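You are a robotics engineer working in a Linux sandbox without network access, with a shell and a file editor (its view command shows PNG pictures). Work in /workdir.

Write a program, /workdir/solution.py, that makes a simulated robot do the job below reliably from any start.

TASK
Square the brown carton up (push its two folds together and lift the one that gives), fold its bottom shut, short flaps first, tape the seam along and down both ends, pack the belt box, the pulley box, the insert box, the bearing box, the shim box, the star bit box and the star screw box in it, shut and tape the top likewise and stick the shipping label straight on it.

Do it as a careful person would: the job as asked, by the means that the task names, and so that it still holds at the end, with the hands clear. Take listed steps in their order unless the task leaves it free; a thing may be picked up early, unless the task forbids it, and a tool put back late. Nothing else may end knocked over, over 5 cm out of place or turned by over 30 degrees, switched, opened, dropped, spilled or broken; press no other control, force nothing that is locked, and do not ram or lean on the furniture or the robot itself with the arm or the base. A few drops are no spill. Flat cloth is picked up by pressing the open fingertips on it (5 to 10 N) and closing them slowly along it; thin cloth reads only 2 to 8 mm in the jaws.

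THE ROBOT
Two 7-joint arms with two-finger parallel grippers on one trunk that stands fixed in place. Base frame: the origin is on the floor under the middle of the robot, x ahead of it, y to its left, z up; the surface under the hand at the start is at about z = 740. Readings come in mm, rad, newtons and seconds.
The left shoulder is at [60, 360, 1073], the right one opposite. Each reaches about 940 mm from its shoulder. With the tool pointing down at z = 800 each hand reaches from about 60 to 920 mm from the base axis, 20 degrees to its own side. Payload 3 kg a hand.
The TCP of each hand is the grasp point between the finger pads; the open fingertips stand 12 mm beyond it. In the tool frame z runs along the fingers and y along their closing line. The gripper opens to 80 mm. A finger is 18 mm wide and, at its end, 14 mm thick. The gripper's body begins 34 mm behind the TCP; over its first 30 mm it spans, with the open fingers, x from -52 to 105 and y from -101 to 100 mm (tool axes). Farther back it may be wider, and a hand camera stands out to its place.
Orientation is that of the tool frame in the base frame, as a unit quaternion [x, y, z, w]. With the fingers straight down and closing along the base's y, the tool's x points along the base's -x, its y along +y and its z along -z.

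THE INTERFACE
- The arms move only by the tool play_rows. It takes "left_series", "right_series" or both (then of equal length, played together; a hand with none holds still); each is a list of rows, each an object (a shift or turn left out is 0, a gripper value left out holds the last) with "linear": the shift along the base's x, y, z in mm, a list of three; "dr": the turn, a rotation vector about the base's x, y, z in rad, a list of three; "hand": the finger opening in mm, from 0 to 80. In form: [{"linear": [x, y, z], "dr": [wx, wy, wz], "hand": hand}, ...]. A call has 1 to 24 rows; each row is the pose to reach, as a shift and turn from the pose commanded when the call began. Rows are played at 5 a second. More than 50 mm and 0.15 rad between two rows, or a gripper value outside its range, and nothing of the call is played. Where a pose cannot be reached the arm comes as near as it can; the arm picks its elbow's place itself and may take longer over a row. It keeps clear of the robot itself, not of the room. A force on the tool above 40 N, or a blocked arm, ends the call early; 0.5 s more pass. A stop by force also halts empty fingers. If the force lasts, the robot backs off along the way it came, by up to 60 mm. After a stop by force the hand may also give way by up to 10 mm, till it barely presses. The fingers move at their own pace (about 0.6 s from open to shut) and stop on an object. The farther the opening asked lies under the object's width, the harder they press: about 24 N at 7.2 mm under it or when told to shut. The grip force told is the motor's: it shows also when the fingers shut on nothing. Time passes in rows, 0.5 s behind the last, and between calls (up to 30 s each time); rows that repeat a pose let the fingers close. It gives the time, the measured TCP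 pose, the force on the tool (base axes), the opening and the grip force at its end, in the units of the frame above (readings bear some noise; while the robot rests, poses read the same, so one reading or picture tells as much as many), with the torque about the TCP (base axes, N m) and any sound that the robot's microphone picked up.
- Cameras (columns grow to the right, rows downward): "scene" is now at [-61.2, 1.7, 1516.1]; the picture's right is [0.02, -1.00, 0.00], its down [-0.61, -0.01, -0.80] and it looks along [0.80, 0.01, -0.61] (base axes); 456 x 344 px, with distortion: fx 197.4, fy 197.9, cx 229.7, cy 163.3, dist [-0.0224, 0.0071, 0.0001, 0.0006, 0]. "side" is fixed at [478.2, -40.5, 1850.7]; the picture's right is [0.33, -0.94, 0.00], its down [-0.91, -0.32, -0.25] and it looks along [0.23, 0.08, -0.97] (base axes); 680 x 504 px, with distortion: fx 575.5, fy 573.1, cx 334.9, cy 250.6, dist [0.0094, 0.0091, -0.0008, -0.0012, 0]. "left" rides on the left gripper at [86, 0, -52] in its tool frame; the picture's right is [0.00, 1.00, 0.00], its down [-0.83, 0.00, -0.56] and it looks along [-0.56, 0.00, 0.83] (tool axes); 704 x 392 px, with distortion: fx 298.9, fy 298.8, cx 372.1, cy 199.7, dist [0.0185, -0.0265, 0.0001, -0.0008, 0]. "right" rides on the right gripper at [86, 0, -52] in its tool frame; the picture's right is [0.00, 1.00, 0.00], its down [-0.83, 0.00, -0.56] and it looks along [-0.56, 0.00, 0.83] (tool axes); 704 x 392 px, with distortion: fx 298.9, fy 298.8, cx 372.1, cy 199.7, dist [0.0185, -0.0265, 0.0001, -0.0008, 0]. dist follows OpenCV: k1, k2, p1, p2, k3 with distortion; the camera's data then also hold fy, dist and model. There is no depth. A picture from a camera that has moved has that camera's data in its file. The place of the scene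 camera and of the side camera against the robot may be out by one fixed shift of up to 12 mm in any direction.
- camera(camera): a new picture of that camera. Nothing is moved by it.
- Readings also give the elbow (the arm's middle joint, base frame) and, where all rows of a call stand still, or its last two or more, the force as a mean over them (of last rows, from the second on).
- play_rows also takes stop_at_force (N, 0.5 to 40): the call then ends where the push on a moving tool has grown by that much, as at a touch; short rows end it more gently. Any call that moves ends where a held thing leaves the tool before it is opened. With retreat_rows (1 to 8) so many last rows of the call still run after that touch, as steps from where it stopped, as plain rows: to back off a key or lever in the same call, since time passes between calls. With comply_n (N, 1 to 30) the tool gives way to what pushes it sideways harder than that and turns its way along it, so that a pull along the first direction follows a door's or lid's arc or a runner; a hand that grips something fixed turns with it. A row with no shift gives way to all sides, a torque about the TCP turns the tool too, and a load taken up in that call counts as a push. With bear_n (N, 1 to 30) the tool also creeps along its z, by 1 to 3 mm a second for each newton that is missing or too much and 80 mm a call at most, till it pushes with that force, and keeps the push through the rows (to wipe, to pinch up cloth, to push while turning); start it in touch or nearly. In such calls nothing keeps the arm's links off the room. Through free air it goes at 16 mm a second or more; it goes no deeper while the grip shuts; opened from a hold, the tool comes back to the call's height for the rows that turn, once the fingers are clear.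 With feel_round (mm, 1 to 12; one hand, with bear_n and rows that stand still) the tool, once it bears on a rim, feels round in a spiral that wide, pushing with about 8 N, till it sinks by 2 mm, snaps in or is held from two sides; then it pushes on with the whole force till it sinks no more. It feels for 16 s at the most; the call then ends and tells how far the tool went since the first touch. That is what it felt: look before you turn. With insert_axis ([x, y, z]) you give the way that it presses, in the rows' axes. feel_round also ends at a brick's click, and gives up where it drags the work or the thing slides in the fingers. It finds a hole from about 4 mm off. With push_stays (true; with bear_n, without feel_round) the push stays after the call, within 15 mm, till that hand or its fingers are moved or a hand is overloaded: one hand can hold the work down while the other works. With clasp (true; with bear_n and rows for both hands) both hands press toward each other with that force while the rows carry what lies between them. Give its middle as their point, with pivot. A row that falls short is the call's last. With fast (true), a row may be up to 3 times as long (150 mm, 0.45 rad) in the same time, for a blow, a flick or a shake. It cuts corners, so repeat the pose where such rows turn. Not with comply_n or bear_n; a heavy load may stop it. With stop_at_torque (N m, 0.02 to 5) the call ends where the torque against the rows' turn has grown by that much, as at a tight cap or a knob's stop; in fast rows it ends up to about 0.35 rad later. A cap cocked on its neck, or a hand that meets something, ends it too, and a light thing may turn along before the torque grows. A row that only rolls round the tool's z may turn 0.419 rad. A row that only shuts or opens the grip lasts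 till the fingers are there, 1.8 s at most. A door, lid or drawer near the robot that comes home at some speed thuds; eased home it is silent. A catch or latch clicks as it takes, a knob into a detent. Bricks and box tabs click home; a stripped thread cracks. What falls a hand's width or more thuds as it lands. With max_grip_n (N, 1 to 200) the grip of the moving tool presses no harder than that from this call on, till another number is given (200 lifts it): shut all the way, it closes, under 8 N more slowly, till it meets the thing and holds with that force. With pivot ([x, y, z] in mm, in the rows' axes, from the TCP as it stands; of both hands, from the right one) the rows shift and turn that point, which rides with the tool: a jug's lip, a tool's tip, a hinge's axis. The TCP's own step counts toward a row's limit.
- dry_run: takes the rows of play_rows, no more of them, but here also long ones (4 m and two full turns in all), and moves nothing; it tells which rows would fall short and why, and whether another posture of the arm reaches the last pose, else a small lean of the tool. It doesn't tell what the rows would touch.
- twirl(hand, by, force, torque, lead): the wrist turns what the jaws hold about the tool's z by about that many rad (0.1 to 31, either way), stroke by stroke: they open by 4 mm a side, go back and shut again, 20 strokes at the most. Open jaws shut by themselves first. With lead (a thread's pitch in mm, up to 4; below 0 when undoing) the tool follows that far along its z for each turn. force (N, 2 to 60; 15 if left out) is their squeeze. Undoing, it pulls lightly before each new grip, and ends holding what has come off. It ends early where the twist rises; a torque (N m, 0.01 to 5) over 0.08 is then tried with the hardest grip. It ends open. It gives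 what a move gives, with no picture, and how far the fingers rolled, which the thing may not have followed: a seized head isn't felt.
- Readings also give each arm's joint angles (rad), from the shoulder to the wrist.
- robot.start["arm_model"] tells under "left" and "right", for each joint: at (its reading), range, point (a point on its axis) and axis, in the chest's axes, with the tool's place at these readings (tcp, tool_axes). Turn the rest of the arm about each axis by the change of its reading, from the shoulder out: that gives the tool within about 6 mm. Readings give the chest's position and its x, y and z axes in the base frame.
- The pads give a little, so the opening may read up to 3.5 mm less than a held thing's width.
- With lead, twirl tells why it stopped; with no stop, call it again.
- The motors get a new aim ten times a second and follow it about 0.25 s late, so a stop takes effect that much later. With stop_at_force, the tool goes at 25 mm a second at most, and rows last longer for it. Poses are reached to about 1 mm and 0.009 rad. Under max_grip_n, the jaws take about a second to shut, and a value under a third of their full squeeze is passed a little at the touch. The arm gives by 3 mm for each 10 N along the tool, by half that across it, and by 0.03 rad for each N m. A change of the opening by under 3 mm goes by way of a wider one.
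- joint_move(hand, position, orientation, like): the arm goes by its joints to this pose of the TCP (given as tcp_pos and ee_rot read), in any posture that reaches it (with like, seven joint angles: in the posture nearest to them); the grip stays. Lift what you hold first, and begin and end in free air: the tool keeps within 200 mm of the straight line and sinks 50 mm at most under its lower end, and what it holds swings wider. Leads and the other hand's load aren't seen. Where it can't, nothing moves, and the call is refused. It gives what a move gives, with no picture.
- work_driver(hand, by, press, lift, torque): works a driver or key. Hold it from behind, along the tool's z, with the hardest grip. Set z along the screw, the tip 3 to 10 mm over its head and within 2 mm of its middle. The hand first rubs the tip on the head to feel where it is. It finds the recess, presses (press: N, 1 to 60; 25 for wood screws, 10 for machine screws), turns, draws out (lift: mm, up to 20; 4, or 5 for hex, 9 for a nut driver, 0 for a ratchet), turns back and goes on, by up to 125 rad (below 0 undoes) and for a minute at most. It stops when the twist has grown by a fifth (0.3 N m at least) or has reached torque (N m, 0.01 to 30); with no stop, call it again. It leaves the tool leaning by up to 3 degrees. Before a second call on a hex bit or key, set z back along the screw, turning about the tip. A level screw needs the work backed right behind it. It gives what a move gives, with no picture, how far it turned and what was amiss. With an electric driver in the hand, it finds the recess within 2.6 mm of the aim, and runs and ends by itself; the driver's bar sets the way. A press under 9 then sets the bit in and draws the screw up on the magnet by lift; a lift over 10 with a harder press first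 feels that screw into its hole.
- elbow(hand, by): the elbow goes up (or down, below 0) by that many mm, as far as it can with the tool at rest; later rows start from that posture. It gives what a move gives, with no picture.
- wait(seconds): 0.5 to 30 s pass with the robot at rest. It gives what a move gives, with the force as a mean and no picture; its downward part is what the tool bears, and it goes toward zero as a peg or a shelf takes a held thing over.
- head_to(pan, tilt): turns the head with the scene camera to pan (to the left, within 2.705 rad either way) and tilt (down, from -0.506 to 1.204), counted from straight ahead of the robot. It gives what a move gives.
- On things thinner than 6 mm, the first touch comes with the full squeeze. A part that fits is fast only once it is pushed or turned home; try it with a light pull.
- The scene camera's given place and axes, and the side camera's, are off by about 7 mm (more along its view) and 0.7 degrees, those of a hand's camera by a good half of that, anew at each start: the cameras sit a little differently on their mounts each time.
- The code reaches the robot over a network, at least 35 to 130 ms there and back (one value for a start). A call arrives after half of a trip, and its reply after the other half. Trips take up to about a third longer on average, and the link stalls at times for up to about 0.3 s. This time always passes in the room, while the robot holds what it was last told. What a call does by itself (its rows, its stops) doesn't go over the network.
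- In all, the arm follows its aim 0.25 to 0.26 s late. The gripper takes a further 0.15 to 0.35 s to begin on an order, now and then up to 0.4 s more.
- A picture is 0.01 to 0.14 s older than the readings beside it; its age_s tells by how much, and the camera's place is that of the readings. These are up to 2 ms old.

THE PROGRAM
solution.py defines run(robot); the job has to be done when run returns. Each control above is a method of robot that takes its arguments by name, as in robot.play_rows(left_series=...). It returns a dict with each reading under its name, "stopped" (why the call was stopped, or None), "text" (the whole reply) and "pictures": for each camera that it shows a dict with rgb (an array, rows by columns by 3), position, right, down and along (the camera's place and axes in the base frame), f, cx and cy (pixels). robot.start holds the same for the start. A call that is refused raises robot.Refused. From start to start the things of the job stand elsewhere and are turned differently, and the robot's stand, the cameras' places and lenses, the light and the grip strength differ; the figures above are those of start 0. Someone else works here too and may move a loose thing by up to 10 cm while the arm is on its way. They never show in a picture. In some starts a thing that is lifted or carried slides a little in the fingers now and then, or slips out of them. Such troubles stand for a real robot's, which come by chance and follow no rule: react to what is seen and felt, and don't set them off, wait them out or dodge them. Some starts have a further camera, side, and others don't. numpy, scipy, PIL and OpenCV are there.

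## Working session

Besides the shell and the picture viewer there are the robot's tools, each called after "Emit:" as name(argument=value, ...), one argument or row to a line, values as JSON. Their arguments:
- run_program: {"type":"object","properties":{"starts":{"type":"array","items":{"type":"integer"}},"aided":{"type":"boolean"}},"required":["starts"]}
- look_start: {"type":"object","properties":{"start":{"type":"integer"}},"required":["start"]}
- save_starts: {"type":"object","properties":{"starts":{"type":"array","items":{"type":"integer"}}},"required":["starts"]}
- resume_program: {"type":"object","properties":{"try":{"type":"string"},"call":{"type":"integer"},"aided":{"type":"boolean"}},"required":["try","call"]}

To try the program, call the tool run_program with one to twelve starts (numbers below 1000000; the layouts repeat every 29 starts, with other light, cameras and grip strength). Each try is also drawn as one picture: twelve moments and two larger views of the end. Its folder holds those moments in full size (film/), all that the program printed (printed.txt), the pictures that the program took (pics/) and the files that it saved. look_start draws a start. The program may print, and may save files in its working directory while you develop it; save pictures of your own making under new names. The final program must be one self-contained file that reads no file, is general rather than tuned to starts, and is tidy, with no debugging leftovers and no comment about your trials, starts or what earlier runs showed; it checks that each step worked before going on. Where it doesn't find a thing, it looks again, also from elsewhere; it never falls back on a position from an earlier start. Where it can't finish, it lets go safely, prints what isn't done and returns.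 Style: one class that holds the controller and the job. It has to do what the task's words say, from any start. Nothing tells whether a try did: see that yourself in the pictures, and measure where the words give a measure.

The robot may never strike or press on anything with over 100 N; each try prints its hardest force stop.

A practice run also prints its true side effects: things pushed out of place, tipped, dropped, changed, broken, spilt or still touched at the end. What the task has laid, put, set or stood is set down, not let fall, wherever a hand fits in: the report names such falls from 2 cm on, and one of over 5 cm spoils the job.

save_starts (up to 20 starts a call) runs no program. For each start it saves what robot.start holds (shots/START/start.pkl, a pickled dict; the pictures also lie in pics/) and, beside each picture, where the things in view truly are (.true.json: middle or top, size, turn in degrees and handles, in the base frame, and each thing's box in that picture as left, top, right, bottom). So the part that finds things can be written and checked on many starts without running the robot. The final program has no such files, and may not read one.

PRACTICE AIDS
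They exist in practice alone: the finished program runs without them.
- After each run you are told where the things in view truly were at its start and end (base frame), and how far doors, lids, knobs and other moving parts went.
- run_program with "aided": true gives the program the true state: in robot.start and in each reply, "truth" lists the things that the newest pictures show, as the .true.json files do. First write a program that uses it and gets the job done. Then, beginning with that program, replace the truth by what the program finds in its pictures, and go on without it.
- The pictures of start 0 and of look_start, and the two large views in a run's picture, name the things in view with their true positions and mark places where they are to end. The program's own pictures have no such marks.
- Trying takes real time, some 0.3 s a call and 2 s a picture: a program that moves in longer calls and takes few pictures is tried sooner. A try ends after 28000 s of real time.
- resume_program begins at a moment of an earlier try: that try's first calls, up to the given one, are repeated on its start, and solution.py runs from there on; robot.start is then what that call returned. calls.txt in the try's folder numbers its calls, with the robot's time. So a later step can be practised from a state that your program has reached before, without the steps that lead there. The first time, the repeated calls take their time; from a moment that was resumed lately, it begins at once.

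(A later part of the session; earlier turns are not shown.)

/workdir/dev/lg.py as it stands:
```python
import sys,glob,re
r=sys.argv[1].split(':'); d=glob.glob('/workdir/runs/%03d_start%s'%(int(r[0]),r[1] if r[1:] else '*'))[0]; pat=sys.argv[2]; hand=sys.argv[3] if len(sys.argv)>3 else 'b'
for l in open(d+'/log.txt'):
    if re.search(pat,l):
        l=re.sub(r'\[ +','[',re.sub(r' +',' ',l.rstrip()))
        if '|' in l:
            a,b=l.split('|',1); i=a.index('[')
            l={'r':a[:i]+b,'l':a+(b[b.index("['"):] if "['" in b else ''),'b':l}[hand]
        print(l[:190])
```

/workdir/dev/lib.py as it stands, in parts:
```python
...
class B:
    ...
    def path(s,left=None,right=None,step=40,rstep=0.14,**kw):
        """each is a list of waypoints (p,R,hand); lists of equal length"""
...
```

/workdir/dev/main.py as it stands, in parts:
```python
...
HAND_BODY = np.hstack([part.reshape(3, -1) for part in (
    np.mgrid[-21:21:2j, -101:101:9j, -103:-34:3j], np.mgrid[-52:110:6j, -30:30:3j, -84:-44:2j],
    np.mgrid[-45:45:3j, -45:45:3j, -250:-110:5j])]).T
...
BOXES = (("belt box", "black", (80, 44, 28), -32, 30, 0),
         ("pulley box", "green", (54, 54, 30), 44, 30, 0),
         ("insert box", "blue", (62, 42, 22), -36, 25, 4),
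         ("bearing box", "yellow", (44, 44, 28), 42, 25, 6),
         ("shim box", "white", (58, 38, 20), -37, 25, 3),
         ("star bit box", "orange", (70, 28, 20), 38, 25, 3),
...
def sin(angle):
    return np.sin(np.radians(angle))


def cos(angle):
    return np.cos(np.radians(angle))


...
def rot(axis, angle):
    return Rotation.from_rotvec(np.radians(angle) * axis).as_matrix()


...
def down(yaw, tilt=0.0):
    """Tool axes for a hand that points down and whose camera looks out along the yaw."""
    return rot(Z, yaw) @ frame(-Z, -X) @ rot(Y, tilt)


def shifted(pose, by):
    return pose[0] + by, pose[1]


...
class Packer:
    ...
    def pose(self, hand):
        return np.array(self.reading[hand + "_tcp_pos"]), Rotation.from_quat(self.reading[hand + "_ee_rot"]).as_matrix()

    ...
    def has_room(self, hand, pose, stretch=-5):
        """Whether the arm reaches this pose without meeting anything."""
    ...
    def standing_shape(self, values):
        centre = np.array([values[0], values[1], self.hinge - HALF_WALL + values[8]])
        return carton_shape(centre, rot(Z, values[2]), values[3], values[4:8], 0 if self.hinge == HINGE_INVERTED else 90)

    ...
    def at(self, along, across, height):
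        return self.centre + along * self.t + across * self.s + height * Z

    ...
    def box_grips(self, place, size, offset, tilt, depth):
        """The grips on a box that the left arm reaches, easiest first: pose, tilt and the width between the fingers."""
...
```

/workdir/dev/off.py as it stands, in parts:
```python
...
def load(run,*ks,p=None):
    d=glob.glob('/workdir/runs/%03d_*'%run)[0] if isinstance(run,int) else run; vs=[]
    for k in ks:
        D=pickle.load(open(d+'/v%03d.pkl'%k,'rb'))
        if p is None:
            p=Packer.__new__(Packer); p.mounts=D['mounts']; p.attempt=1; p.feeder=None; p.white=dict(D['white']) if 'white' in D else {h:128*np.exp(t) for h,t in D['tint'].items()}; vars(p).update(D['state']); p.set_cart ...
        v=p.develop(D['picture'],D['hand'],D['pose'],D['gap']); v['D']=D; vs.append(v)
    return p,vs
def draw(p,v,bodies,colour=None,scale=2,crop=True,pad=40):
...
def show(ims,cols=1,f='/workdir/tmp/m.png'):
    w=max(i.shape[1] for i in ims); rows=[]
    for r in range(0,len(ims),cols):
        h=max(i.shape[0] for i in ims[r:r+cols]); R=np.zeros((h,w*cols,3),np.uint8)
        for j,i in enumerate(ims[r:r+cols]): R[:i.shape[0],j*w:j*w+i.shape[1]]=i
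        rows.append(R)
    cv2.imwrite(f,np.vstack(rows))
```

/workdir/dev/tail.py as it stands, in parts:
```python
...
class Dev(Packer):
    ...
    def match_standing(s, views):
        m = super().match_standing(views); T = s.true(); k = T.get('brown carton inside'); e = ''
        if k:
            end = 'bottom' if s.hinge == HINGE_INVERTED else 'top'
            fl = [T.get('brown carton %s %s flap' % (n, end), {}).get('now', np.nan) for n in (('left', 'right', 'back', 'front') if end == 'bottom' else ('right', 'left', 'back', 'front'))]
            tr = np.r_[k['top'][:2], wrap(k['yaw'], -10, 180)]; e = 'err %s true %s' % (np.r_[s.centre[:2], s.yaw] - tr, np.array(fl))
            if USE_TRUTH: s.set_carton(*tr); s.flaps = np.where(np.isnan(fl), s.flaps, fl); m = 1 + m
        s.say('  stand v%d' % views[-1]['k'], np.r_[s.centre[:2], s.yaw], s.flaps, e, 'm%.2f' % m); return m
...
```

```bash
cd /workdir; python3 dev/lg.py 106:10 'stand v|== ' l | sed -n '/== 6/,$p' | head -30; ls runs/106_start10/film; sed -n 500,535p dev/main.py; sed -n 551,566p dev/main.py;  sed -n 587,640p dev/main.py
```

```text
== 6 opening the top
 stand v35 [654.6 -10.2 -16.5] [1.2 0.7 2.5 2.1] m0.88
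 stand v37 [661. -9.9 -10.8] [-54. -19.1 2.7 2.2] m0.74
 stand v39 [658.7 -10.6 -10.8] [-53.3 -21.3 -53.6 -51.9] m0.63
== 7 packing the belt box
== 8 packing the pulley box
== 9 packing the insert box
== 10 packing the bearing box
== again
== 10 packing the bearing box
 stand v49 [659.1 -10.6 -10.7] [-53.4 -20.9 -53.1 -51.8] m0.63
== 11 packing the shim box
== 12 packing the star bit box
== 13 packing the star screw box
== again
== 13 packing the star screw box
 stand v62 [678.4 53.1 12.9] [-57.6 -21.4 -57.6 -49.8] m0.73
== again
== 13 packing the star screw box
 stand v66 [678.7 53.3 13.3] [-52. -21.1 -57.3 -51. ] m0.68
== again
== 13 packing the star screw box
 stand v73 [676.4 73.1 21.9] [-53.1 -20.2 -57.4 -50.4] m0.68
== 14 the top's short flaps
 stand v77 [676.1 73.5 21.8] [-52.3 -20.4 -57. -50.6] m0.70
== again
== 14 the top's short flaps
 stand v79 [675.8 73.6 21.9] [-52.1 -20.5 -56.9 -50.6] m0.69
== again
== 14 the top's short flaps
00_0s.png
01_37s.png
02_82s.png
03_111s.png
04_178s.png
05_259s.png
06_359s.png
07_496s.png
08_688s.png
09_804s.png
10_940s.png
11_1044s.png
                values, match = self.fit([view], [likeness], shape, values, (10, 10, 10))
                if match > needed:
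                    best, needed = np.r_[values, match], match
        return best

    def seek(self, hand, stands, what, find):
        """Looks from one stand after the other till find makes the thing out."""
        for stand in stands:
            self.go(hand, stand)
            found = find(self.look(hand))
            if found is not None:
                return found
        raise RuntimeError("the %s was not found" % what)

    def survey(self, hand, stands):
        """Views of the table from these stands, with the standing carton masked."""
        carton, views = self.standing_shape(np.r_[self.centre[:2], self.yaw, 90, self.flaps, 0]), []
        for stand in stands:
            self.go(hand, stand)
            view = self.look(hand)
            view["free"] *= 1 - cv2.dilate(silhouette(self.project(view, carton), view["free"].shape), np.ones((9, 9)))
            views.append(view)
        return views

    def home_in(self, hand, stands, what, find, grip):
        """Finds a thing, then looks at it from just over its grip till it lies where it was last seen."""
        place = self.seek(hand, stands, what, find)
        for _ in range(4):
            self.go(hand, (*shifted(grip(place), 130 * Z), 80))
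            before, place = place, self.seek(hand, [shifted(grip(place), height * Z) for height in (60, 130)] + stands, what, find)
            if np.linalg.norm(place[:2] - before[:2]) < 12 and abs(wrap(place[2] - before[2], 0, 90)) < 10:
                return place
            self.rise(hand, height=900)
        raise RuntimeError("the %s does not lie still" % what)

    def match_lying(self, views, calibrate=False):
    def standing_shape(self, values):
        centre = np.array([values[0], values[1], self.hinge - HALF_WALL + values[8]])
        return carton_shape(centre, rot(Z, values[2]), values[3], values[4:8], 0 if self.hinge == HINGE_INVERTED else 90)

    def match_standing(self, views):
        maps = [colour_map(view, "card") for view in views]
        values = np.r_[self.centre[:2], self.yaw, 90, self.flaps, 0]
        values = self.search(views, maps, self.standing_shape, [values], (24, 24, 8, 0, 0, 0, 0, 0, 0))
        values = self.search(views, maps, self.standing_shape, [values], (8, 8, 4, 4, 32, 32, 32, 32, 0))
        values, match = self.fit(views, maps, self.standing_shape, values, (10, 10, 5, 3, 10, 10, 10, 10, 2))
        if match > 0.45:
            self.set_carton(*values[:3])
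            self.flaps = values[4:8]
        return match

    def find_gun(self, view):
    def find_box(self, view, colour, size):
        top = TABLE + size[2]
        if colour == "black":
            _, x, y, yaw = self.sharpest_outline(view, size, np.array([750, 300, top]), 300, 2, range(0, 180, 5))
            score, *place = self.sharpest_outline(view, size, np.array([x, y, top]), size[0] // 2 + 8, 0.5, yaw + np.arange(-5, 6))
            return np.r_[place, score] if score > 0.7 else None
        heights, gains = ((top,), (1, 1.25, 1.55) if self.attempt else (1,)) if colour == "white" else ((TABLE, top), (1,))
        places = [self.spot({**view, "hsv": view["hsv"] * np.float32((1, 1, gain))}, colour,
                            lambda values: block_shape(values, *size[:2], heights), np.mean(heights), size[:2], (0, 45, 90))
                  for gain in gains]
        return max((place for place in places if place is not None), key=lambda place: place[3], default=None)

    def find_fallen_box(self, views, colour, size):
        """Length, width and height of a box as it lies, on whichever face, and its place or None."""
        length, width, height = size
        fits = {}
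        for lying in (size, (length, height, width), (width, height, length)):
            places = [self.find_box(view, colour, lying) for view in views]
            fits[lying] = [place for place in places if place is not None]
        backing = [(sum(other[3] for other in places if np.linalg.norm(other[:2] - place[:2]) < 9), lying, place)
                   for lying, places in fits.items() for place in places]
        support, lying, place = max(backing, key=lambda each: each[0], default=(0, size, None))
        return lying, place if support > 0.85 else None

    def shows_in_carton(self, colour):
        mouth = cuboid(self.centre, rot(Z, self.yaw), (-HALF_LONG, HALF_LONG), (-HALF_SHORT, HALF_SHORT), (self.hinge,))[None]
        return sum(np.sum((colour_map(view, colour) * view["free"] > 0.5) * silhouette(self.project(view, mouth), view["free"].shape))
                   for view in self.watch()) > 300

    def sharpest_outline(self, view, size, middle, span, pitch, yaws):
        """Score, x, y and yaw of the best dark, printed rectangle near middle: only its edges tell it from a shadow.

        After a mishap the box may lie with its print down."""
        layers = np.dstack([np.log(view["hsv"][..., 2] + 0.1), colour_map(view, "black"), view["free"]])
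        grid = np.mgrid[-span:span + pitch:pitch, -span:span + pitch:pitch, 0:1][..., 0].transpose(1, 2, 0)
        length, width, stroke = (int(side / pitch) for side in (*size[:2], 7))
        best, plainest = (0, 0, 0, 0), 0.95 if self.attempt else 0
        for yaw in yaws:
            points = middle + grid @ rot(Z, yaw).T
            printed, dark, free = cv2.split(sample(layers, self.project(view, points)))
            plain = cv2.morphologyEx(printed, cv2.MORPH_OPEN, np.ones((stroke | 1, stroke | 1)))
            outline = 0
            for axis, across, window in ((0, length, (width, 1)), (1, width, (1, length))):
                step = np.abs(np.roll(plain, 1, axis) - np.roll(plain, -1, axis)) * (free > 0.99) / pitch
                edge = np.sqrt(np.abs(cv2.blur(step / (step + 0.05), window)))
                outline = outline + np.roll(edge, across // 2, axis) + np.roll(edge, -(across // 2), axis)
            darkness, lettering = (cv2.blur(layer * free, (width, length)) for layer in (dark, printed > plain + 0.25))
            score = (outline / 4) ** 2 * np.minimum(darkness / 0.65, 1) * np.clip(lettering / 0.12, plainest, 1) * (points[..., 0] > 540)
            peak = np.unravel_index(np.argmax(score), score.shape)
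            best = max(best, (score[peak], *points[peak][:2], yaw))
        return best

    # ----- squaring the carton up -----
```

```bash
cd /workdir; cat dev/off.py | head -40; sed -n 378,445p dev/main.py
```

```text
import sys,pickle,glob,types
sys.path.insert(0,'/workdir/dev')
from main import *
import main
np.set_printoptions(precision=1,suppress=True,linewidth=200)
def load(run,*ks,p=None):
    d=glob.glob('/workdir/runs/%03d_*'%run)[0] if isinstance(run,int) else run; vs=[]
    for k in ks:
        D=pickle.load(open(d+'/v%03d.pkl'%k,'rb'))
        if p is None:
            p=Packer.__new__(Packer); p.mounts=D['mounts']; p.attempt=1; p.feeder=None; p.white=dict(D['white']) if 'white' in D else {h:128*np.exp(t) for h,t in D['tint'].items()}; vars(p).update(D['state']); p.set_carton(*p.centre[:2],p.yaw)
        v=p.develop(D['picture'],D['hand'],D['pose'],D['gap']); v['D']=D; vs.append(v)
    return p,vs
def draw(p,v,bodies,colour=None,scale=2,crop=True,pad=40):
    P=v['D']['picture']; im=cv2.undistort(P['rgb'],v['lens'],np.array(P['dist']))[:,:,::-1].copy()
    if colour: im=np.hstack([im,np.repeat((colour_map(v,colour)*200*(0.4+0.6*v['free']))[...,None],3,2).astype(np.uint8)])
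    im=cv2.resize(im,None,fx=scale,fy=scale,interpolation=cv2.INTER_CUBIC); W=704*scale; parts=[im[:,:W].copy()]+([im[:,W:].copy()] if colour else [])
    if bodies is not None:
        o=(p.project(v,bodies)+0.5)*scale-0.5
        for q in parts:
            for c in o: cv2.polylines(q,[cv2.convexHull(np.round(np.clip(c,-5000,5000)*16).astype(np.int32))],True,(255,255,0),1,cv2.LINE_AA,shift=4)
        if crop:
            a=np.maximum(o.reshape(-1,2).min(0)-pad*scale,0).astype(int); b=(o.reshape(-1,2).max(0)+pad*scale).astype(int); parts=[q[a[1]:b[1],a[0]:b[0]] for q in parts]
    return np.hstack(parts)
def show(ims,cols=1,f='/workdir/tmp/m.png'):
    w=max(i.shape[1] for i in ims); rows=[]
    for r in range(0,len(ims),cols):
        h=max(i.shape[0] for i in ims[r:r+cols]); R=np.zeros((h,w*cols,3),np.uint8)
        for j,i in enumerate(ims[r:r+cols]): R[:i.shape[0],j*w:j*w+i.shape[1]]=i
        rows.append(R)
    cv2.imwrite(f,np.vstack(rows))
    def look(self, hand):
        """A hand camera's picture, undistorted and white-balanced on the table, with the fingers masked."""
        self.wait()
        picture = self.robot.camera(camera=hand)["pictures"][hand]
        return self.develop(picture, hand, self.pose(hand), self.gap(hand))

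    def develop(self, picture, hand, pose, gap):
        lens = np.array([[picture["f"], 0, picture["cx"]], [0, picture.get("fy", picture["f"]), picture["cy"]], [0, 0, 1]])
        bend = np.array(picture.get("dist", np.zeros(5)), float)
        rgb = cv2.undistort(picture["rgb"].astype(np.float32), lens, bend)
        view = {"hand": HANDS.index(hand), "origin": np.array(picture["position"]), "lens": lens,
                "axes": np.c_[picture["right"], picture["down"], picture["along"]]}
        fingers = [np.r_[cuboid(*pose, (-11, 11), side * (gap / 2 + np.array([-2, 17])), (-10, 13)),
                         cuboid(*pose, (-13, 13), side * (gap / 2 + np.array([-2, 32])), (-40, -22))] for side in (1, -1)]
        hidden = silhouette(self.project(view, np.array(fingers)), rgb.shape[:2]) | (rgb.max(axis=2) < 1)
        view["free"] = cv2.erode(1 - hidden.astype(np.float32), np.ones((9, 9)), borderValue=0)
        spots = self.project(view, np.mgrid[570:930:10, -500:560:10, TABLE:TABLE + 1].reshape(3, 1, -1).transpose(1, 2, 0))
        seen = sample(rgb, spots)[0][sample(view["free"], spots)[0] > 0.99] + 1
        chroma = np.log(seen / seen[:, 1:2])
        white = self.white.get(hand, np.full(3, 128.0))
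        grey = np.abs(chroma - np.log(white / white[1])).max(axis=1) < (0.06 if hand in self.white else 0.2)
        if grey.sum() > 20:
            self.white[hand] = np.median(seen[grey], axis=0)
        view["rgb"] = cv2.GaussianBlur(rgb, (0, 0), 0.6) / self.white.get(hand, white).astype(np.float32)
        view["hsv"] = cv2.cvtColor(view["rgb"], cv2.COLOR_RGB2HSV)
        view["hsv"][..., 0] = wrap(view["hsv"][..., 0], 120)
        return view

    def camera_pose(self, view, mounts=None):
        mount = (self.mounts if mounts is None else mounts)[view["hand"]]
        return view["origin"] + view["axes"] @ mount[:3], view["axes"] @ Rotation.from_rotvec(np.radians(mount[3:])).as_matrix()

    def project(self, view, points, mounts=None):
        origin, axes = self.camera_pose(view, mounts)
        local = (points - origin) @ axes
        return local[..., :2] / np.maximum(local[..., 2:], 10) * np.diag(view["lens"])[:2] + view["lens"][:2, 2]

    def on_level(self, view, pixels, height):
        origin, axes = self.camera_pose(view)
        rays = np.c_[pixels, np.ones(len(pixels))] @ np.linalg.inv(view["lens"]).T @ axes.T
        return origin + rays * (height - origin[2]) / np.minimum(rays[:, 2:], -0.05)

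    def search(self, views, maps, shape, starts, steps):
        """Shifts a model's values, in ever smaller steps, till its silhouettes cover most of its colour."""
        gains = [((likeness - 0.5) * view["free"])[::2, ::2] for view, likeness in zip(views, maps)]

        def score(trial):
            bodies = shape(trial)
            return sum(cv2.sumElems(gain * silhouette(self.project(view, bodies) / 2, gain.shape))[0]
                       for view, gain in zip(views, gains))

        def climb(values):
            best = score(values)
            for scale in (1, 0.5, 0.25, 0.125):
                changes = [sign * scale * change for change in np.diag(steps) if change.any() for sign in (1, -1)]
                for _ in range(8):
                    start = best
                    for change in changes:
                        result = score(values + change)
                        if result > best + 1:
                            values, best = values + change, result
                    if best == start:
                        break
            return values

        return max(map(climb, np.array(starts, float)), key=score)

    def fit(self, views, maps, shape, values, spread, calibrate=False):
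```

```bash
cd /workdir; cat > tmp/a.py <<'E'
import sys; sys.path.insert(0,'/workdir/dev')
from off import *
ims=[]
for d,ks in (('runs/106_start89',(40,45)),('runs/106_start10',(40,55,57,59))):
    for k in ks:
        p,vs=load(d,k); b=p.standing_shape(np.r_[p.centre[:2],p.yaw,90,p.flaps,0]); c0=np.r_[p.centre[:2],p.yaw]
        ims.append(draw(p,vs[0],b,scale=3,pad=15)); m=p.match_standing(vs); print(d,k,vs[0]['D']['pose'][0],c0,np.r_[p.centre[:2],p.yaw],p.flaps,round(m,2))
show(ims,3)
E
python3 tmp/a.py
```

```text
runs/106_start89 40 [ 742.5  342.3 1030.4] [667.8 -11.1 -11.7] [677.1  -6.7 -11.1] [-53.  -17.9 -51.6 -52.1] 0.9
runs/106_start89 45 [ 738.8  339.6 1031.1] [667.8 -11.1 -11.7] [667.8 -11.1 -11.7] [-53.  -17.9 -51.6 -52.1] 0.0
runs/106_start10 40 [ 736.9  341.9 1029. ] [658.7 -10.6 -10.8] [671.   -8.8 -10.9] [-53.3 -21.3 -53.6 -51.9] 1.0
runs/106_start10 55 [ 741.8  340.4 1028.1] [659.1 -10.6 -10.7] [659.1 -10.6 -10.7] [-53.4 -20.9 -53.1 -51.8] 0.32
runs/106_start10 57 [ 739.9  338.6 1030.2] [659.1 -10.6 -10.7] [659.1 -10.6 -10.7] [-53.4 -20.9 -53.1 -51.8] 0.14
runs/106_start10 59 [ 738.1  342.8 1030. ] [659.1 -10.6 -10.7] [659.1 -10.6 -10.7] [-53.4 -20.9 -53.1 -51.8] 0.0
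```

View /workdir/tmp/m.png

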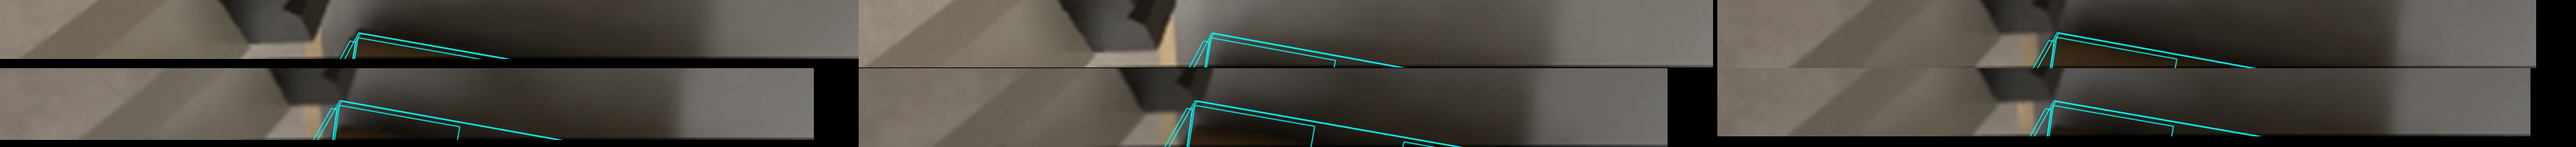

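```bash
cd /workdir; cat > tmp/a.py <<'E'
import sys,re; sys.path.insert(0,'/workdir/dev')
from off import *
ims=[]
for st in (89,10,8,88):
    d='runs/106_start%d'%st; n=0
    for f in sorted(glob.glob(d+'/v*.pkl')):
        D=pickle.load(open(f,'rb'))
        if 7<=D['stage']<=13 and abs(D['pose'][0][2]-1030)<6 and abs(D['pose'][0][0]-740)<8 and n<8:
            k=int(f[-7:-4]); p,vs=load(d,k); b=p.standing_shape(np.r_[p.centre[:2],p.yaw,90,p.flaps,0])
            im=draw(p,vs[0],b,scale=2,crop=False)[-130:,430:1030]; im=cv2.convertScaleAbs(im,alpha=1.8); cv2.putText(im,'%d v%d s%d'%(st,k,D['stage']),(5,20),0,0.7,(0,0,255),2); ims.append(im); n+=1
    while len(ims)%4: ims.append(np.zeros((10,10,3),np.uint8))
show(ims,4)
E
python3 tmp/a.py
```

```text
(no output)
```

View /workdir/tmp/m.png

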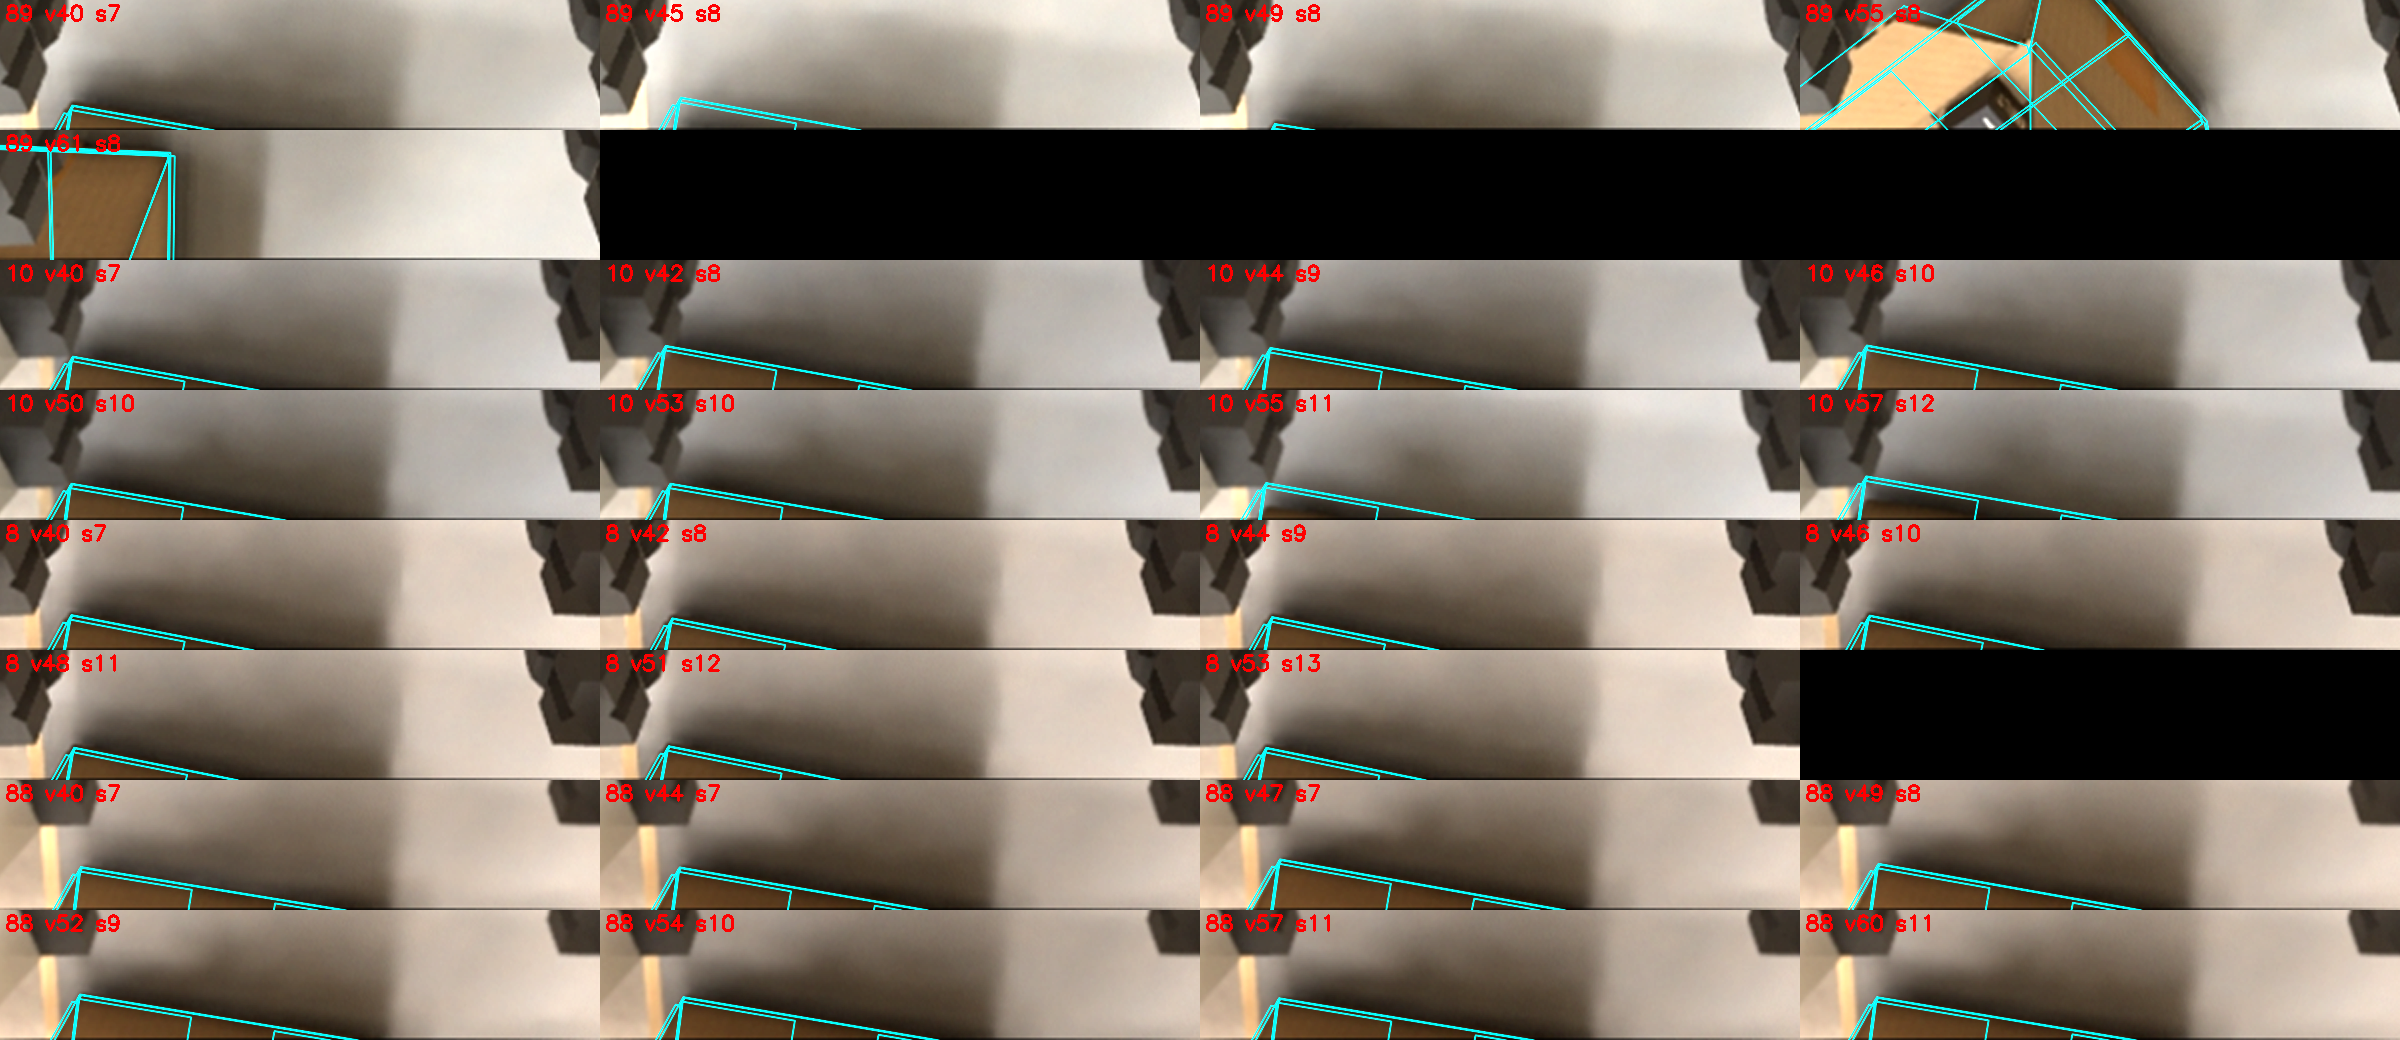

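```bash
cd /workdir; python3 dev/lg.py 106:10 '.' l | sed -n '/== 10/,/== 11/p' | grep -v "look:" | cut -c1-140; cat > tmp/a.py <<'E'
import sys; sys.path.insert(0,'/workdir/dev')
from off import *
def clearance(p,pose):
    pts=pose[0]+np.r_[HAND_BODY,np.mgrid[-21:21:3j,-101:101:2j,-103:-34:8j].reshape(3,-1).T]@pose[1].T
    loc=(pts-p.centre)@rot(Z,p.yaw)
    a=np.radians(52); fl=np.array([(x,80+r*np.sin(a),844+r*np.cos(a)) for x in np.linspace(-110,110,45) for r in np.linspace(0,80,17)])
    return np.linalg.norm(loc[:,None]-fl,axis=2).min()
p,vs=load('runs/106_start89',44); p.attempt=0
name,colour,size,across,tilt,depth=BOXES[0]
g,lean,w=p.box_grips(np.array([694.4,215.9,110]),size,abs(across)-30,tilt,depth)[0]
print(g[0],lean,p.has_room('left',g,10))
first=-1; ins=lambda side,h,out=30:(p.at(0,out*side,h),down(p.yaw-90*side,lean))
beside=p.at(-60,300,g[0][2]+55),ins(first,0)[1]
path=[shifted(g,130*Z),shifted(g,60*Z),g,shifted(g,55*Z),((g[0]+55*Z+beside[0])/2,down(-30,lean)),beside,ins(first,950,240*first),ins(first,950)]
for A,B in zip(path,path[1:]):
    rv=Rotation.from_matrix(B[1]@A[1].T).as_rotvec()
    print([round(clearance(p,(A[0]+(B[0]-A[0])*f,Rotation.from_rotvec(rv*f).as_matrix()@A[1]))) for f in np.linspace(0,1,9)])
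E
python3 tmp/a.py
```

```text
== 10 packing the bearing box
302 pack:1273 t602 [628.5 151.4 990.7] F[-0.2 0.3 0. ] g57.8 
303 seek:508 t605 [743. 339.7 1030.8] F[-0.2 -0.5 0.8] g79.6 
 bearing box v46 [640. 414.8 266.1 0.7]
306 home_in:528 t608 [637.9 403.7 892.6] F[0.3 -0.7 -0.4] g79.6 
307 seek:508 t608 [639.3 405.9 822.9] F[-0.2 -0.1 0.4] g79.6 
 bearing box v47 [641.2 414.8 84.7 1. ]
310 take_box:1255 t611 [640. 404.8 794.1] F[-0.4 0.3 -0.1] g59.7 
311 reach:285 t613 [641.6 405.6 761.6] F[0.2 0.7 -0.3] g59.7 
312 take_box:1257 t615 [641.7 405.7 761.8] F[0.1 0.1 0.1] g43.9 
313 pack:1283 t618 [707.8 225.2 952.1] F[0.1 -0.5 -1. ] g0.3 ['heard: thud', 'stopped in row 10 (left hand): the held thing left the tool; t
314 open_idle_fingers:1383 t620 [707.8 225.2 952.1] F[0.1 -0.1 0.2] g15.9 
315 withdraw:1388 t622 [706.9 216.6 990.2] F[0.4 -0.7 -0.7] g15.9 
316 withdraw:1389 t622 [705.6 215.7 1060.4] F[0.1 -0.9 -0.1] g15.9 
317 park:316 t625 [560.3 330.7 1100.7] F[0.8 -0.8 0.1] g15.9 
318 park:316 t628 [560.6 330.6 1100.5] F[0. 0.3 0.5] g15.9 
== again
== 10 packing the bearing box
319 watch:780 t631 [687.8 141.5 1068.9] F[-0.7 -0.2 -0.5] g80.0 
 stand v49 [659.1 -10.6 -10.7] [-53.4 -20.9 -53.1 -51.8] m0.63
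324 pack:1273 t636 [687.4 141.6 1069.1] F[-0.3 0.3 -0.4] g80.0 
325 survey:518 t637 [739.8 339.9 1029.5] F[0. -0.6 0.5] g80.0 
328 survey:518 t641 [618.2 249.8 1027.8] F[0.4 0.4 0.2] g80.0 
331 survey:518 t645 [659.1 379.1 949.2] F[-0.4 -0.1 -0.1] g80.0 
 bearing box v50 [700.8 230.6 170.7 1. ]
 bearing box v51 [700.7 230.6 171.4 1. ]
 bearing box v52 [700.8 229.3 82.7 1. ]
 bearing box v50 [701.4 232.3 171.8 0.8]
 bearing box v51 [698.6 231.6 260.9 0.8]
 bearing box v52 [700.7 238.4 169.7 0.8]
 bearing box v50 [701.4 232.3 171.8 0.8]
 bearing box v51 [698.6 231.6 260.9 0.8]
 bearing box v52 [700.7 238.4 169.7 0.8]
 shim box v50 [883.4 339.2 91.9 1. ]
 star bit box v50 [805. 414.5 86.1 1. ]
 star screw box v50 [725.3 419.4 95.7 1. ]
334 seek:508 t648 [740.3 339.2 1028.2] F[-0.4 0.6 0.4] g80.0 
 bearing box v53 [700.8 230.4 170.5 1. ]
337 home_in:528 t653 [688.8 230.7 890.4] F[0.2 -0.6 -0.4] g80.0 
338 seek:508 t654 [690.6 232.1 820.2] F[-0.9 1.6 3. ] g80.0 
 bearing box v54 [700.9 229.2 171.5 1. ]
341 take_box:1255 t657 [690. 230.8 794.1] F[-0.2 1.5 1.8] g60.0 
342 reach:285 t658 [691.1 230.4 761.9] F[-0.5 -0.9 0.5] g60.0 
343 take_box:1257 t660 [691. 230.6 761.7] F[0.2 -0.1 0.1] g43.6 
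344 pack:1283 t665 [702.9 223.6 947.5] F[0.5 0.3 -1.3] g43.6 
345 pack:1287 t667 [664.3 16. 899.2] F[-0.4 -0.5 -0.6] g43.6 
346 pack:1288 t671 [663.9 19.1 814.8] F[-0.1 0.6 -1.3] g43.6 
347 pack:1288 t673 [663.5 17.8 795.2] F[-0.5 -0.5 0.1] g43.6 
348 pack:1294 t675 [663.5 17.8 795.2] F[-0.1 0.1 0.2] g59.8 
349 pack:1296 t678 [628.6 153.2 990.5] F[-0.8 0. -0.4] g59.8 
== 11 packing the shim box
[695.1 214.  768. ] 30 False
[20, 13, 6, 3, 1, 3, 2, 3, 1]
[1, 3, 2, 2, 4, 3, 2, 5, 3]
[3, 5, 1, 3, 3, 2, 2, 2, 4]
[4, 3, 4, 3, 3, 2, 3, 4, 4]
[4, 19, 32, 46, 63, 72, 73, 78, 87]
[87, 86, 88, 93, 102, 112, 122, 131, 136]
[136, 115, 98, 82, 75, 69, 79, 99, 120]
```

```bash
cd /workdir; cp dev/main.py dev/main_106.py; sed -n 905,1030p dev/main.py
```

```text
    @staticmethod
    def on_handle(place, ahead=51):
        return np.r_[place[:2], 768] + ahead * rot(Z, place[2]) @ X, down(place[2], 10)

    def grip_handle(self, grip):
        """Grips the handle of the lying gun; tells whether the hand had room to get there."""
        self.go("right", (*shifted(grip, 50 * Z), 70), shifted(grip, 40 * Z))
        if not self.reach("right", grip):
            self.go("right", shifted(grip, 50 * Z))
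            return False
        self.fingers(0, "right")
        self.require(19 < self.gap("right") < 25, "the gun's handle is not in the fingers")
        return True

    def take_gun(self):
        """Picks the gun up close to its head; with too little room there, it is first drawn back by its handle's end."""
        stands = [(np.array(place, float), down(yaw, 20), 70) for place, yaw in
                  (((640, -270, 1000), 0), ((600, -380, 1050), 20), ((620, -200, 1080), -20))]
        self.go("right", (np.array([620.0, -280, TRAVEL]), down(40)))
        place = self.home_in("right", stands, "tape gun", self.find_gun, self.on_handle)
        if not self.grip_handle(self.on_handle(place)):
            self.require(self.grip_handle(self.on_handle(place, -15)), "the fingers did not pass round the gun's handle")
            place[0] -= 35
            self.go("right", self.on_handle(place, -15), step=6)
            self.fingers(70, "right")
            self.rise("right", height=820)
            self.require(self.grip_handle(self.on_handle(place)), "the hand has no room beside the gun's head")
        self.gun_home = self.gun_home or tuple(place)
        self.gun_seat = rot(Y, -10)
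        self.held = ("right",), self.gun_way(self.gun_home)[::-1]
        self.go("right", *self.gun_way(place)[1:], step=25)
        self.measure_gun()

    def gun_way(self, place):
        """From the table to where the gun stands on its head. Its weight would twist it in the pads while it lies flat,
        so its head stays low till it is tipped up and on edge."""
        position, axes = self.on_handle(place)
        rear, left, _ = (axes @ rot(Y, -10)).T
        return [(position + rise, rot(left, pitch) @ rot(rear, -roll) @ axes)
                for rise, pitch, roll in (((0, 0, 15), 0, 0), ((-15, 0, 135), 28, 40), ((-25, 0, 185), 42, 62))]

    def tail_grip(self, tail, yaw):
        """A grip on the end of the gun's handle for which the arm has room, also over the gun's head, or None."""
        grips = ((tail, down(wrap(yaw + turn, 80), tilt))
                 for tilt in (0, 15, -15, 30, -30, 45) for turn in (0, 180) if abs(wrap(yaw + turn - 80)) < 125)
        lift = rot(Z, yaw) @ (175, 0, 300)
        return next((grip for grip in grips if self.has_room("right", grip) and self.has_room("right", shifted(grip, lift))), None)

    def restore_gun(self):
        """Brings a gun that has slipped out of the fingers back to where it lay, hub up."""
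        if "right" not in self.dropped:
            return
        stands = [(np.array(place, float), down(yaw, 10), 80) for place, yaw in
                  (((740, -400, 1100), 80), ((680, -200, 1100), -30), ((680, -300, 1120), 40))]
        for _ in range(7):
            views = self.survey("right", stands)
            values, self.feeder = self.find_fallen_gun(views), self.find_label(views[0], LABEL_HEIGHT)
            self.require(values is not None, "the fallen tape gun was not found")
            home = np.linalg.norm(values[:2] - self.gun_home[:2]) < 35 and abs(wrap(values[3] - self.gun_home[2])) < 20
            if home and gun_axes(values)[2, 2] > 0.9:
                self.dropped.remove("right")
                self.watch()
                return
            self.move_fallen_gun(values)
        raise RuntimeError("the fallen tape gun could not be put right")

    def move_fallen_gun(self, values):
        """Tips the gun over if it stands on edge; else picks it up, or slides it to where there is room for that."""
        ahead, _, hub = gun_axes(values).T
        roll, tail = values[:3] + gun_axes(values) @ ROLL, values[:3] - 48 * ahead
        along, across, _ = (roll - self.centre) @ rot(Z, self.yaw)
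        grip = self.tail_grip(tail, values[3])
        if abs(hub[2]) < 0.7:
            push = np.r_[-hub[:2], 0] / np.linalg.norm(hub[:2])
            top = max(roll + 30 * Z, values[:3] + gun_axes(values) @ ROLLER - 8 * Z, key=lambda point: point[2])
            self.shove("right", top - 58 * push, (45 + 0.5 * (top[2] - TABLE)) * push)
        elif along > HALF_LONG and across > -110:
            self.shove("right", roll + 28 * Z, self.at(along, -150, roll[2]) - roll, 14)
        elif grip:
            self.dangle_gun(grip, values)
        else:
            parts = fallen_gun_shape(values).reshape(-1, 3)
            ways = sorted(np.mgrid[590:800:15, -450:-190:15, 0:1].reshape(3, -1).T - roll * (1, 1, 0), key=np.linalg.norm)
            way = next((way for way in ways if not self.in_the_way(parts + way)
                        and all(self.tail_grip(tail + way + 10 * slack, values[3]) for slack in (X, -X, Y, -Y))), None)
            self.require(way is not None, "the hand has no room at the fallen tape gun")
            self.shove("right", roll + 28 * Z, way, 14)

    def dangle_gun(self, grip, values):
        """Lets the gun hang from a light grip on its handle's end, turns its hub ahead and lays it down where it belongs."""
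        self.go("right", (*shifted(backed(grip, 100), 200 * Z), 60), backed(grip, 100), backed(grip, 50))
        self.require(self.reach("right", grip), "the fingers did not pass round the gun's handle")
        self.fingers(0, "right", most=10)
        self.require(19 < self.gap("right") < 30, "the gun's handle is not in the fingers")
        ahead, spot = rot(Z, values[3]) @ X, np.r_[GUN_SPOT, TABLE + 325]
        self.go("right", *[(grip[0] + 175 * (1 - cos(angle)) * ahead + 300 * sin(angle) * Z, grip[1]) for angle in range(15, 91, 15)], step=20)
        start = wrap(np.degrees(np.arctan2(*grip[1][1::-1, 1])) - 90, 80)
        end = wrap(start - values[3] + self.gun_home[2] + 180 * (gun_axes(values)[2, 2] < 0), 80)
        ahead, left, _ = rot(Z, self.gun_home[2]).T
        home, axes = np.r_[self.gun_home[:2], 0] - 48 * ahead, rot(left, -25) @ down(end)
        over = home + 170 * ahead + spot[2] * Z
        self.go("right", *[(spot, down(yaw)) for yaw in np.linspace(start, end, 4)], (over, axes), step=15, turn=5)
        self.require(self.go("right", (over - 60 * Z, axes), step=4, touch=2), "the gun does not hang from the fingers")
        length = self.aim["right"][0][2] - TABLE
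        self.go("right", *[(home + (170 - length * sin(angle)) * ahead + (TABLE + length * cos(angle)) * Z, axes)
                           for angle in range(5, 41, 5)], (home + 770 * Z, axes), step=10)
        self.fingers(60, "right")
        self.rise("right")

    def measure_gun(self):
        """Finds how the gun sits in the fingers: the handle's two edges in the picture meet where it points."""
        view = self.look("right")
        mask = cv2.morphologyEx((colour_map(view, "handle") > 0.5).astype(np.uint8), cv2.MORPH_OPEN, np.ones((15, 15)))
        _, labels, stats, _ = cv2.connectedComponentsWithStats(mask[20:250])
        self.require(len(stats) > 1 and stats[1:, cv2.CC_STAT_AREA].max() > 10000, "the gun's handle is not before the camera")
        handle = labels == 1 + np.argmax(stats[1:, cv2.CC_STAT_AREA])
        planes = []
        for columns in (np.argmax(handle, axis=1), handle.shape[1] - 1 - np.argmax(handle[:, ::-1], axis=1)):
            edge = np.c_[columns, np.arange(20, 250)].astype(np.float32)
            dx, dy, x, y = cv2.fitLine(edge, cv2.DIST_WELSCH, 0, 0.01, 0.01).ravel()
            planes.append(view["lens"].T @ np.cross((x, y, 1), (dx, dy, 0)))
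        rear = self.pose("right")[1].T @ self.camera_pose(view)[1] @ np.cross(*planes)
        rear *= np.sign(rear[0]) / np.linalg.norm(rear)
        self.require(rear[0] > cos(25), "the gun has turned in the fingers")
        self.gun_seat = frame(np.cross(rear, Y) / np.linalg.norm(np.cross(rear, Y)), rear)
```

```bash
cd /workdir; sed -n 1030,1180p dev/main.py
```

```text
    def gun_pose(self, spot, lean):
        """The pose that puts the roller's axle at spot (along the seam, over the shut face), the handle leaning by lean."""
        axis, side = self.t * cos(lean) - Z * sin(lean), self.t * sin(lean) + Z * cos(lean)
        position = self.at(spot[0], 0, self.face + spot[1]) - self.gun_length * axis + 37 * side
        return position, np.c_[-axis, side, np.cross(side, axis)] @ self.gun_seat.T

    def lead_roller(self, *stages):
        """Leads the roller through stages of (spot, lean) and gives the force on it."""
        poses = [self.gun_pose(*stage) for stage in stages]
        self.go("right", *poses, *poses[-1:] * 3, step=6, turn=4)
        return (self.force("right") - self.gun_load) @ np.c_[self.t, Z]

    def roll(self, spot, facing, force):
        """Rolls on to spot, where the carton faces that way, and corrects the path till the roller bears with this force.

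        The gun points at the carton, so that the force does not prise the fingers open."""
        normal = np.array([cos(facing), sin(facing)])
        self.roller = spot, facing
        for _ in range(10):
            felt = self.lead_roller((spot + self.roller_shift - 0.42 * force * normal, 170 - facing))
            excess = felt @ normal - force
            if -0.25 * force < excess < 0.6 * force:
                return
            self.roller_shift += normal * np.clip(0.4 * excess, -3, 4)
            self.require(np.abs(self.roller_shift).max() < 15, "the roller lost the carton")

    def fingertips(self, along, across, push, tilt):
        """Poses over a spot of the shut face, by height, in which the hand leans away from push."""
        finger = push * sin(tilt) - Z * cos(tilt)
        return lambda height: (self.at(along, across, self.face + height) - FINGERTIP * finger, frame(finger, -push))

    def start_tape(self):
        """Presses the tape's end on the far wall and rolls it up over the edge."""
        self.go("right", shifted(self.gun_pose((170, -50), 72), -110 * self.s), self.gun_pose((160, -37), 77),
                self.gun_pose((142, -37), 77), step=25)
        self.measure_gun()
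        self.wait(2)
        self.gun_load, self.roller = self.force("right"), ((126, -37), 0)
        self.taping = self.parted = False
        along, seated = 134.0, self.gap("right")
        while not self.taping and along > 100 and self.gap("right") < seated + 3:
            along -= 1.5
            self.require(self.lead_roller(((along, -37), 77))[0] < 12, "the gun met something at the far end")
        self.lead_roller(*[((along - inward, height), lean) for inward, height, lean in
                           ((1, -28, 69), (2, -18, 62), (3, -3, 60), (5, 7, 62), (10, 14, 70), (17, 15, 80))])
        self.require(self.taping, "the tape did not stick to the far end")
        return along - 17

    def tape_seam(self):
        """Draws tape up the far end, along the seam and down the near end while the left hand keeps the flaps flat."""
        seam = self.fingertips(-20, 0, self.t, 30)
        self.go("left", (*seam(105), 70), seam(55))
        self.go("left", seam(12), (*seam(9), 30), seam(0), step=6)
        self.press("left", 15)
        self.gun_length, self.roller_shift = 179.0, np.zeros(2)
        edge = self.start_tape()
        for along in (edge, edge - 20, 55):
            self.roll((along, 13), 90, 10)
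        self.measure_gun()
        self.roll((55, 13), 90, 10)

        side = self.fingertips(0, 64, -self.s, 35)
        self.go("left", seam(30), shifted(seam(55), 100 * self.s - 40 * self.t), (*shifted(side(50), 56 * self.s), 80), side(20))
        self.go("left", side(-1), step=5)
        self.press("left", 15)
        for along, force in ((10, 11), (-40, 11), (-80, 11), (-97, 8)):
            self.roll((along, 13), 90, force)
        self.gun_length, self.roller_shift = self.gun_length + self.roller_shift[1], np.array([-5.0, 0.0])
        self.lead_roller(((-122, 10), 80), ((-131, 6), 35), ((-135, -11), -10))
        for height in (-11, -11, -26, -42):
            self.roll((-125.5, height), 180, 8)
        self.require(not self.parted, "the tape parted on the way")
        self.cut_tape()

    def cut_tape(self):
        """Tips the blade into the tape where the roller stands, and takes both hands off the carton."""
        if not self.roller:
            return
        (spot, facing), self.roller = self.roller, None
        spot, normal = spot + self.roller_shift, np.array([cos(facing), sin(facing)])
        if facing == 180:
            self.lead_roller(*[(spot - 2 * normal, lean) for lean in range(-2, 39, 8)])
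            for lean, depth in ((44, 3), (50, 4), (55, 4), (58, 6), (61, 9), (63, 11)):
                if self.taping:
                    self.lead_roller((spot - depth * normal, lean))
        self.taped = self.parted and facing == 180
        self.go("right", shifted(self.aim["right"], 45 * np.c_[self.t, Z] @ normal), step=6)
        self.go("left", shifted(self.aim["left"], (0, 40, 60)), shifted(self.aim["left"], (0, 80, 160)))
        along, height = spot[0] + 45 * normal[0], 35 if self.taped else 110
        self.go("right", self.gun_pose((along, height), 65), shifted(self.gun_pose((max(along, 0), height), 55), -170 * self.s))
        self.taping = False

    def seal(self):
        if self.attempt:
            self.watch()
        if not self.taped:
            self.restore_gun()
            self.take_gun()
            self.tape_seam()
            self.put_back()
        self.taped, self.flaps[:] = False, 90
        self.watch()
        self.require(min(self.flaps[2:]) > 75, "the tape does not hold the flaps")

    # ----- turning over -----

    def clasp(self, centre, axes, tilt, gap):
        """Poses in which the open fingertips of both hands lie on the long walls."""
        _, s, up = axes.T
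        poses = []
        for out in (s, -s):
            finger, flank = -out * cos(tilt) - up * sin(tilt), up * cos(tilt) - out * sin(tilt)
            tip = centre + out * (HALF_SHORT + BOARD + gap) + FINGER_HALF_WIDTH * np.sign(tilt) * (up - flank)
            poses.append((tip - FINGERTIP * finger, frame(finger, -flank), 80))
        return poses

    def squeeze(self):
        line = self.pose("left")[0] - self.pose("right")[0]
        return (self.force("left") - self.force("right")) @ line / np.linalg.norm(line) / 2

    def turn_over(self):
        self.watch()
        centre, axes = self.at(0, 0, self.face - 75), rot(Z, self.yaw)
        wide = self.clasp(centre, axes, 35, 30)
        self.both([shifted(pose, 130 * Z) for pose in wide], wide)
        for gap in range(2, -13, -2):
            self.both(*[self.clasp(centre, axes, 35, gap)] * 3, step=8)
            if self.squeeze() > 8:
                break
        self.require(self.squeeze() > 8, "the carton is not between the hands")
        self.held = HANDS, []

        def carry(*stages, step=25):
            poses = [self.clasp(np.array(place, float), rot(Z, yaw) @ rot(Y, pitch), tilt, gap) for place, yaw, pitch, tilt in stages]
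            self.both(*poses, poses[-1], poses[-1], step=step)
            self.require(self.squeeze() > 3, "the carton slipped from between the hands")

        carry((centre + 30 * Z, self.yaw, 0, 35), ((650, -10, 930), -12, 0, 18), ((610, 0, 950), 0, 0, 0))
        carry(*[((610, 0, 950), 0, pitch, 0) for pitch in (45, 90, 135, 180)])
        carry(((650, -10, 900), -10, 180, -12), ((660, -10, 830), -17, 180, -20))
        carry(((660, -10, TABLE + 75), -17, 180, -20), step=4)
        self.set_carton(660, -10, -17)
        self.both([shifted(self.aim[hand], 25 * side * self.s) for hand, side in zip(HANDS, (1, -1))], step=8)
        self.held = None
        self.both([shifted(self.aim[hand], (-40, 60 * side, 200)) for hand, side in zip(HANDS, (1, -1))],
                  *[self.clasp(np.array([610.0, 0, 1050]), rot(Y, pitch), 0, 90) for pitch in (135, 45, 0)])
        self.hinge, self.face, self.flaps = HINGE_UPRIGHT, FACE_UPRIGHT, np.zeros(4)
        self.watch()

    # ----- packing -----
```

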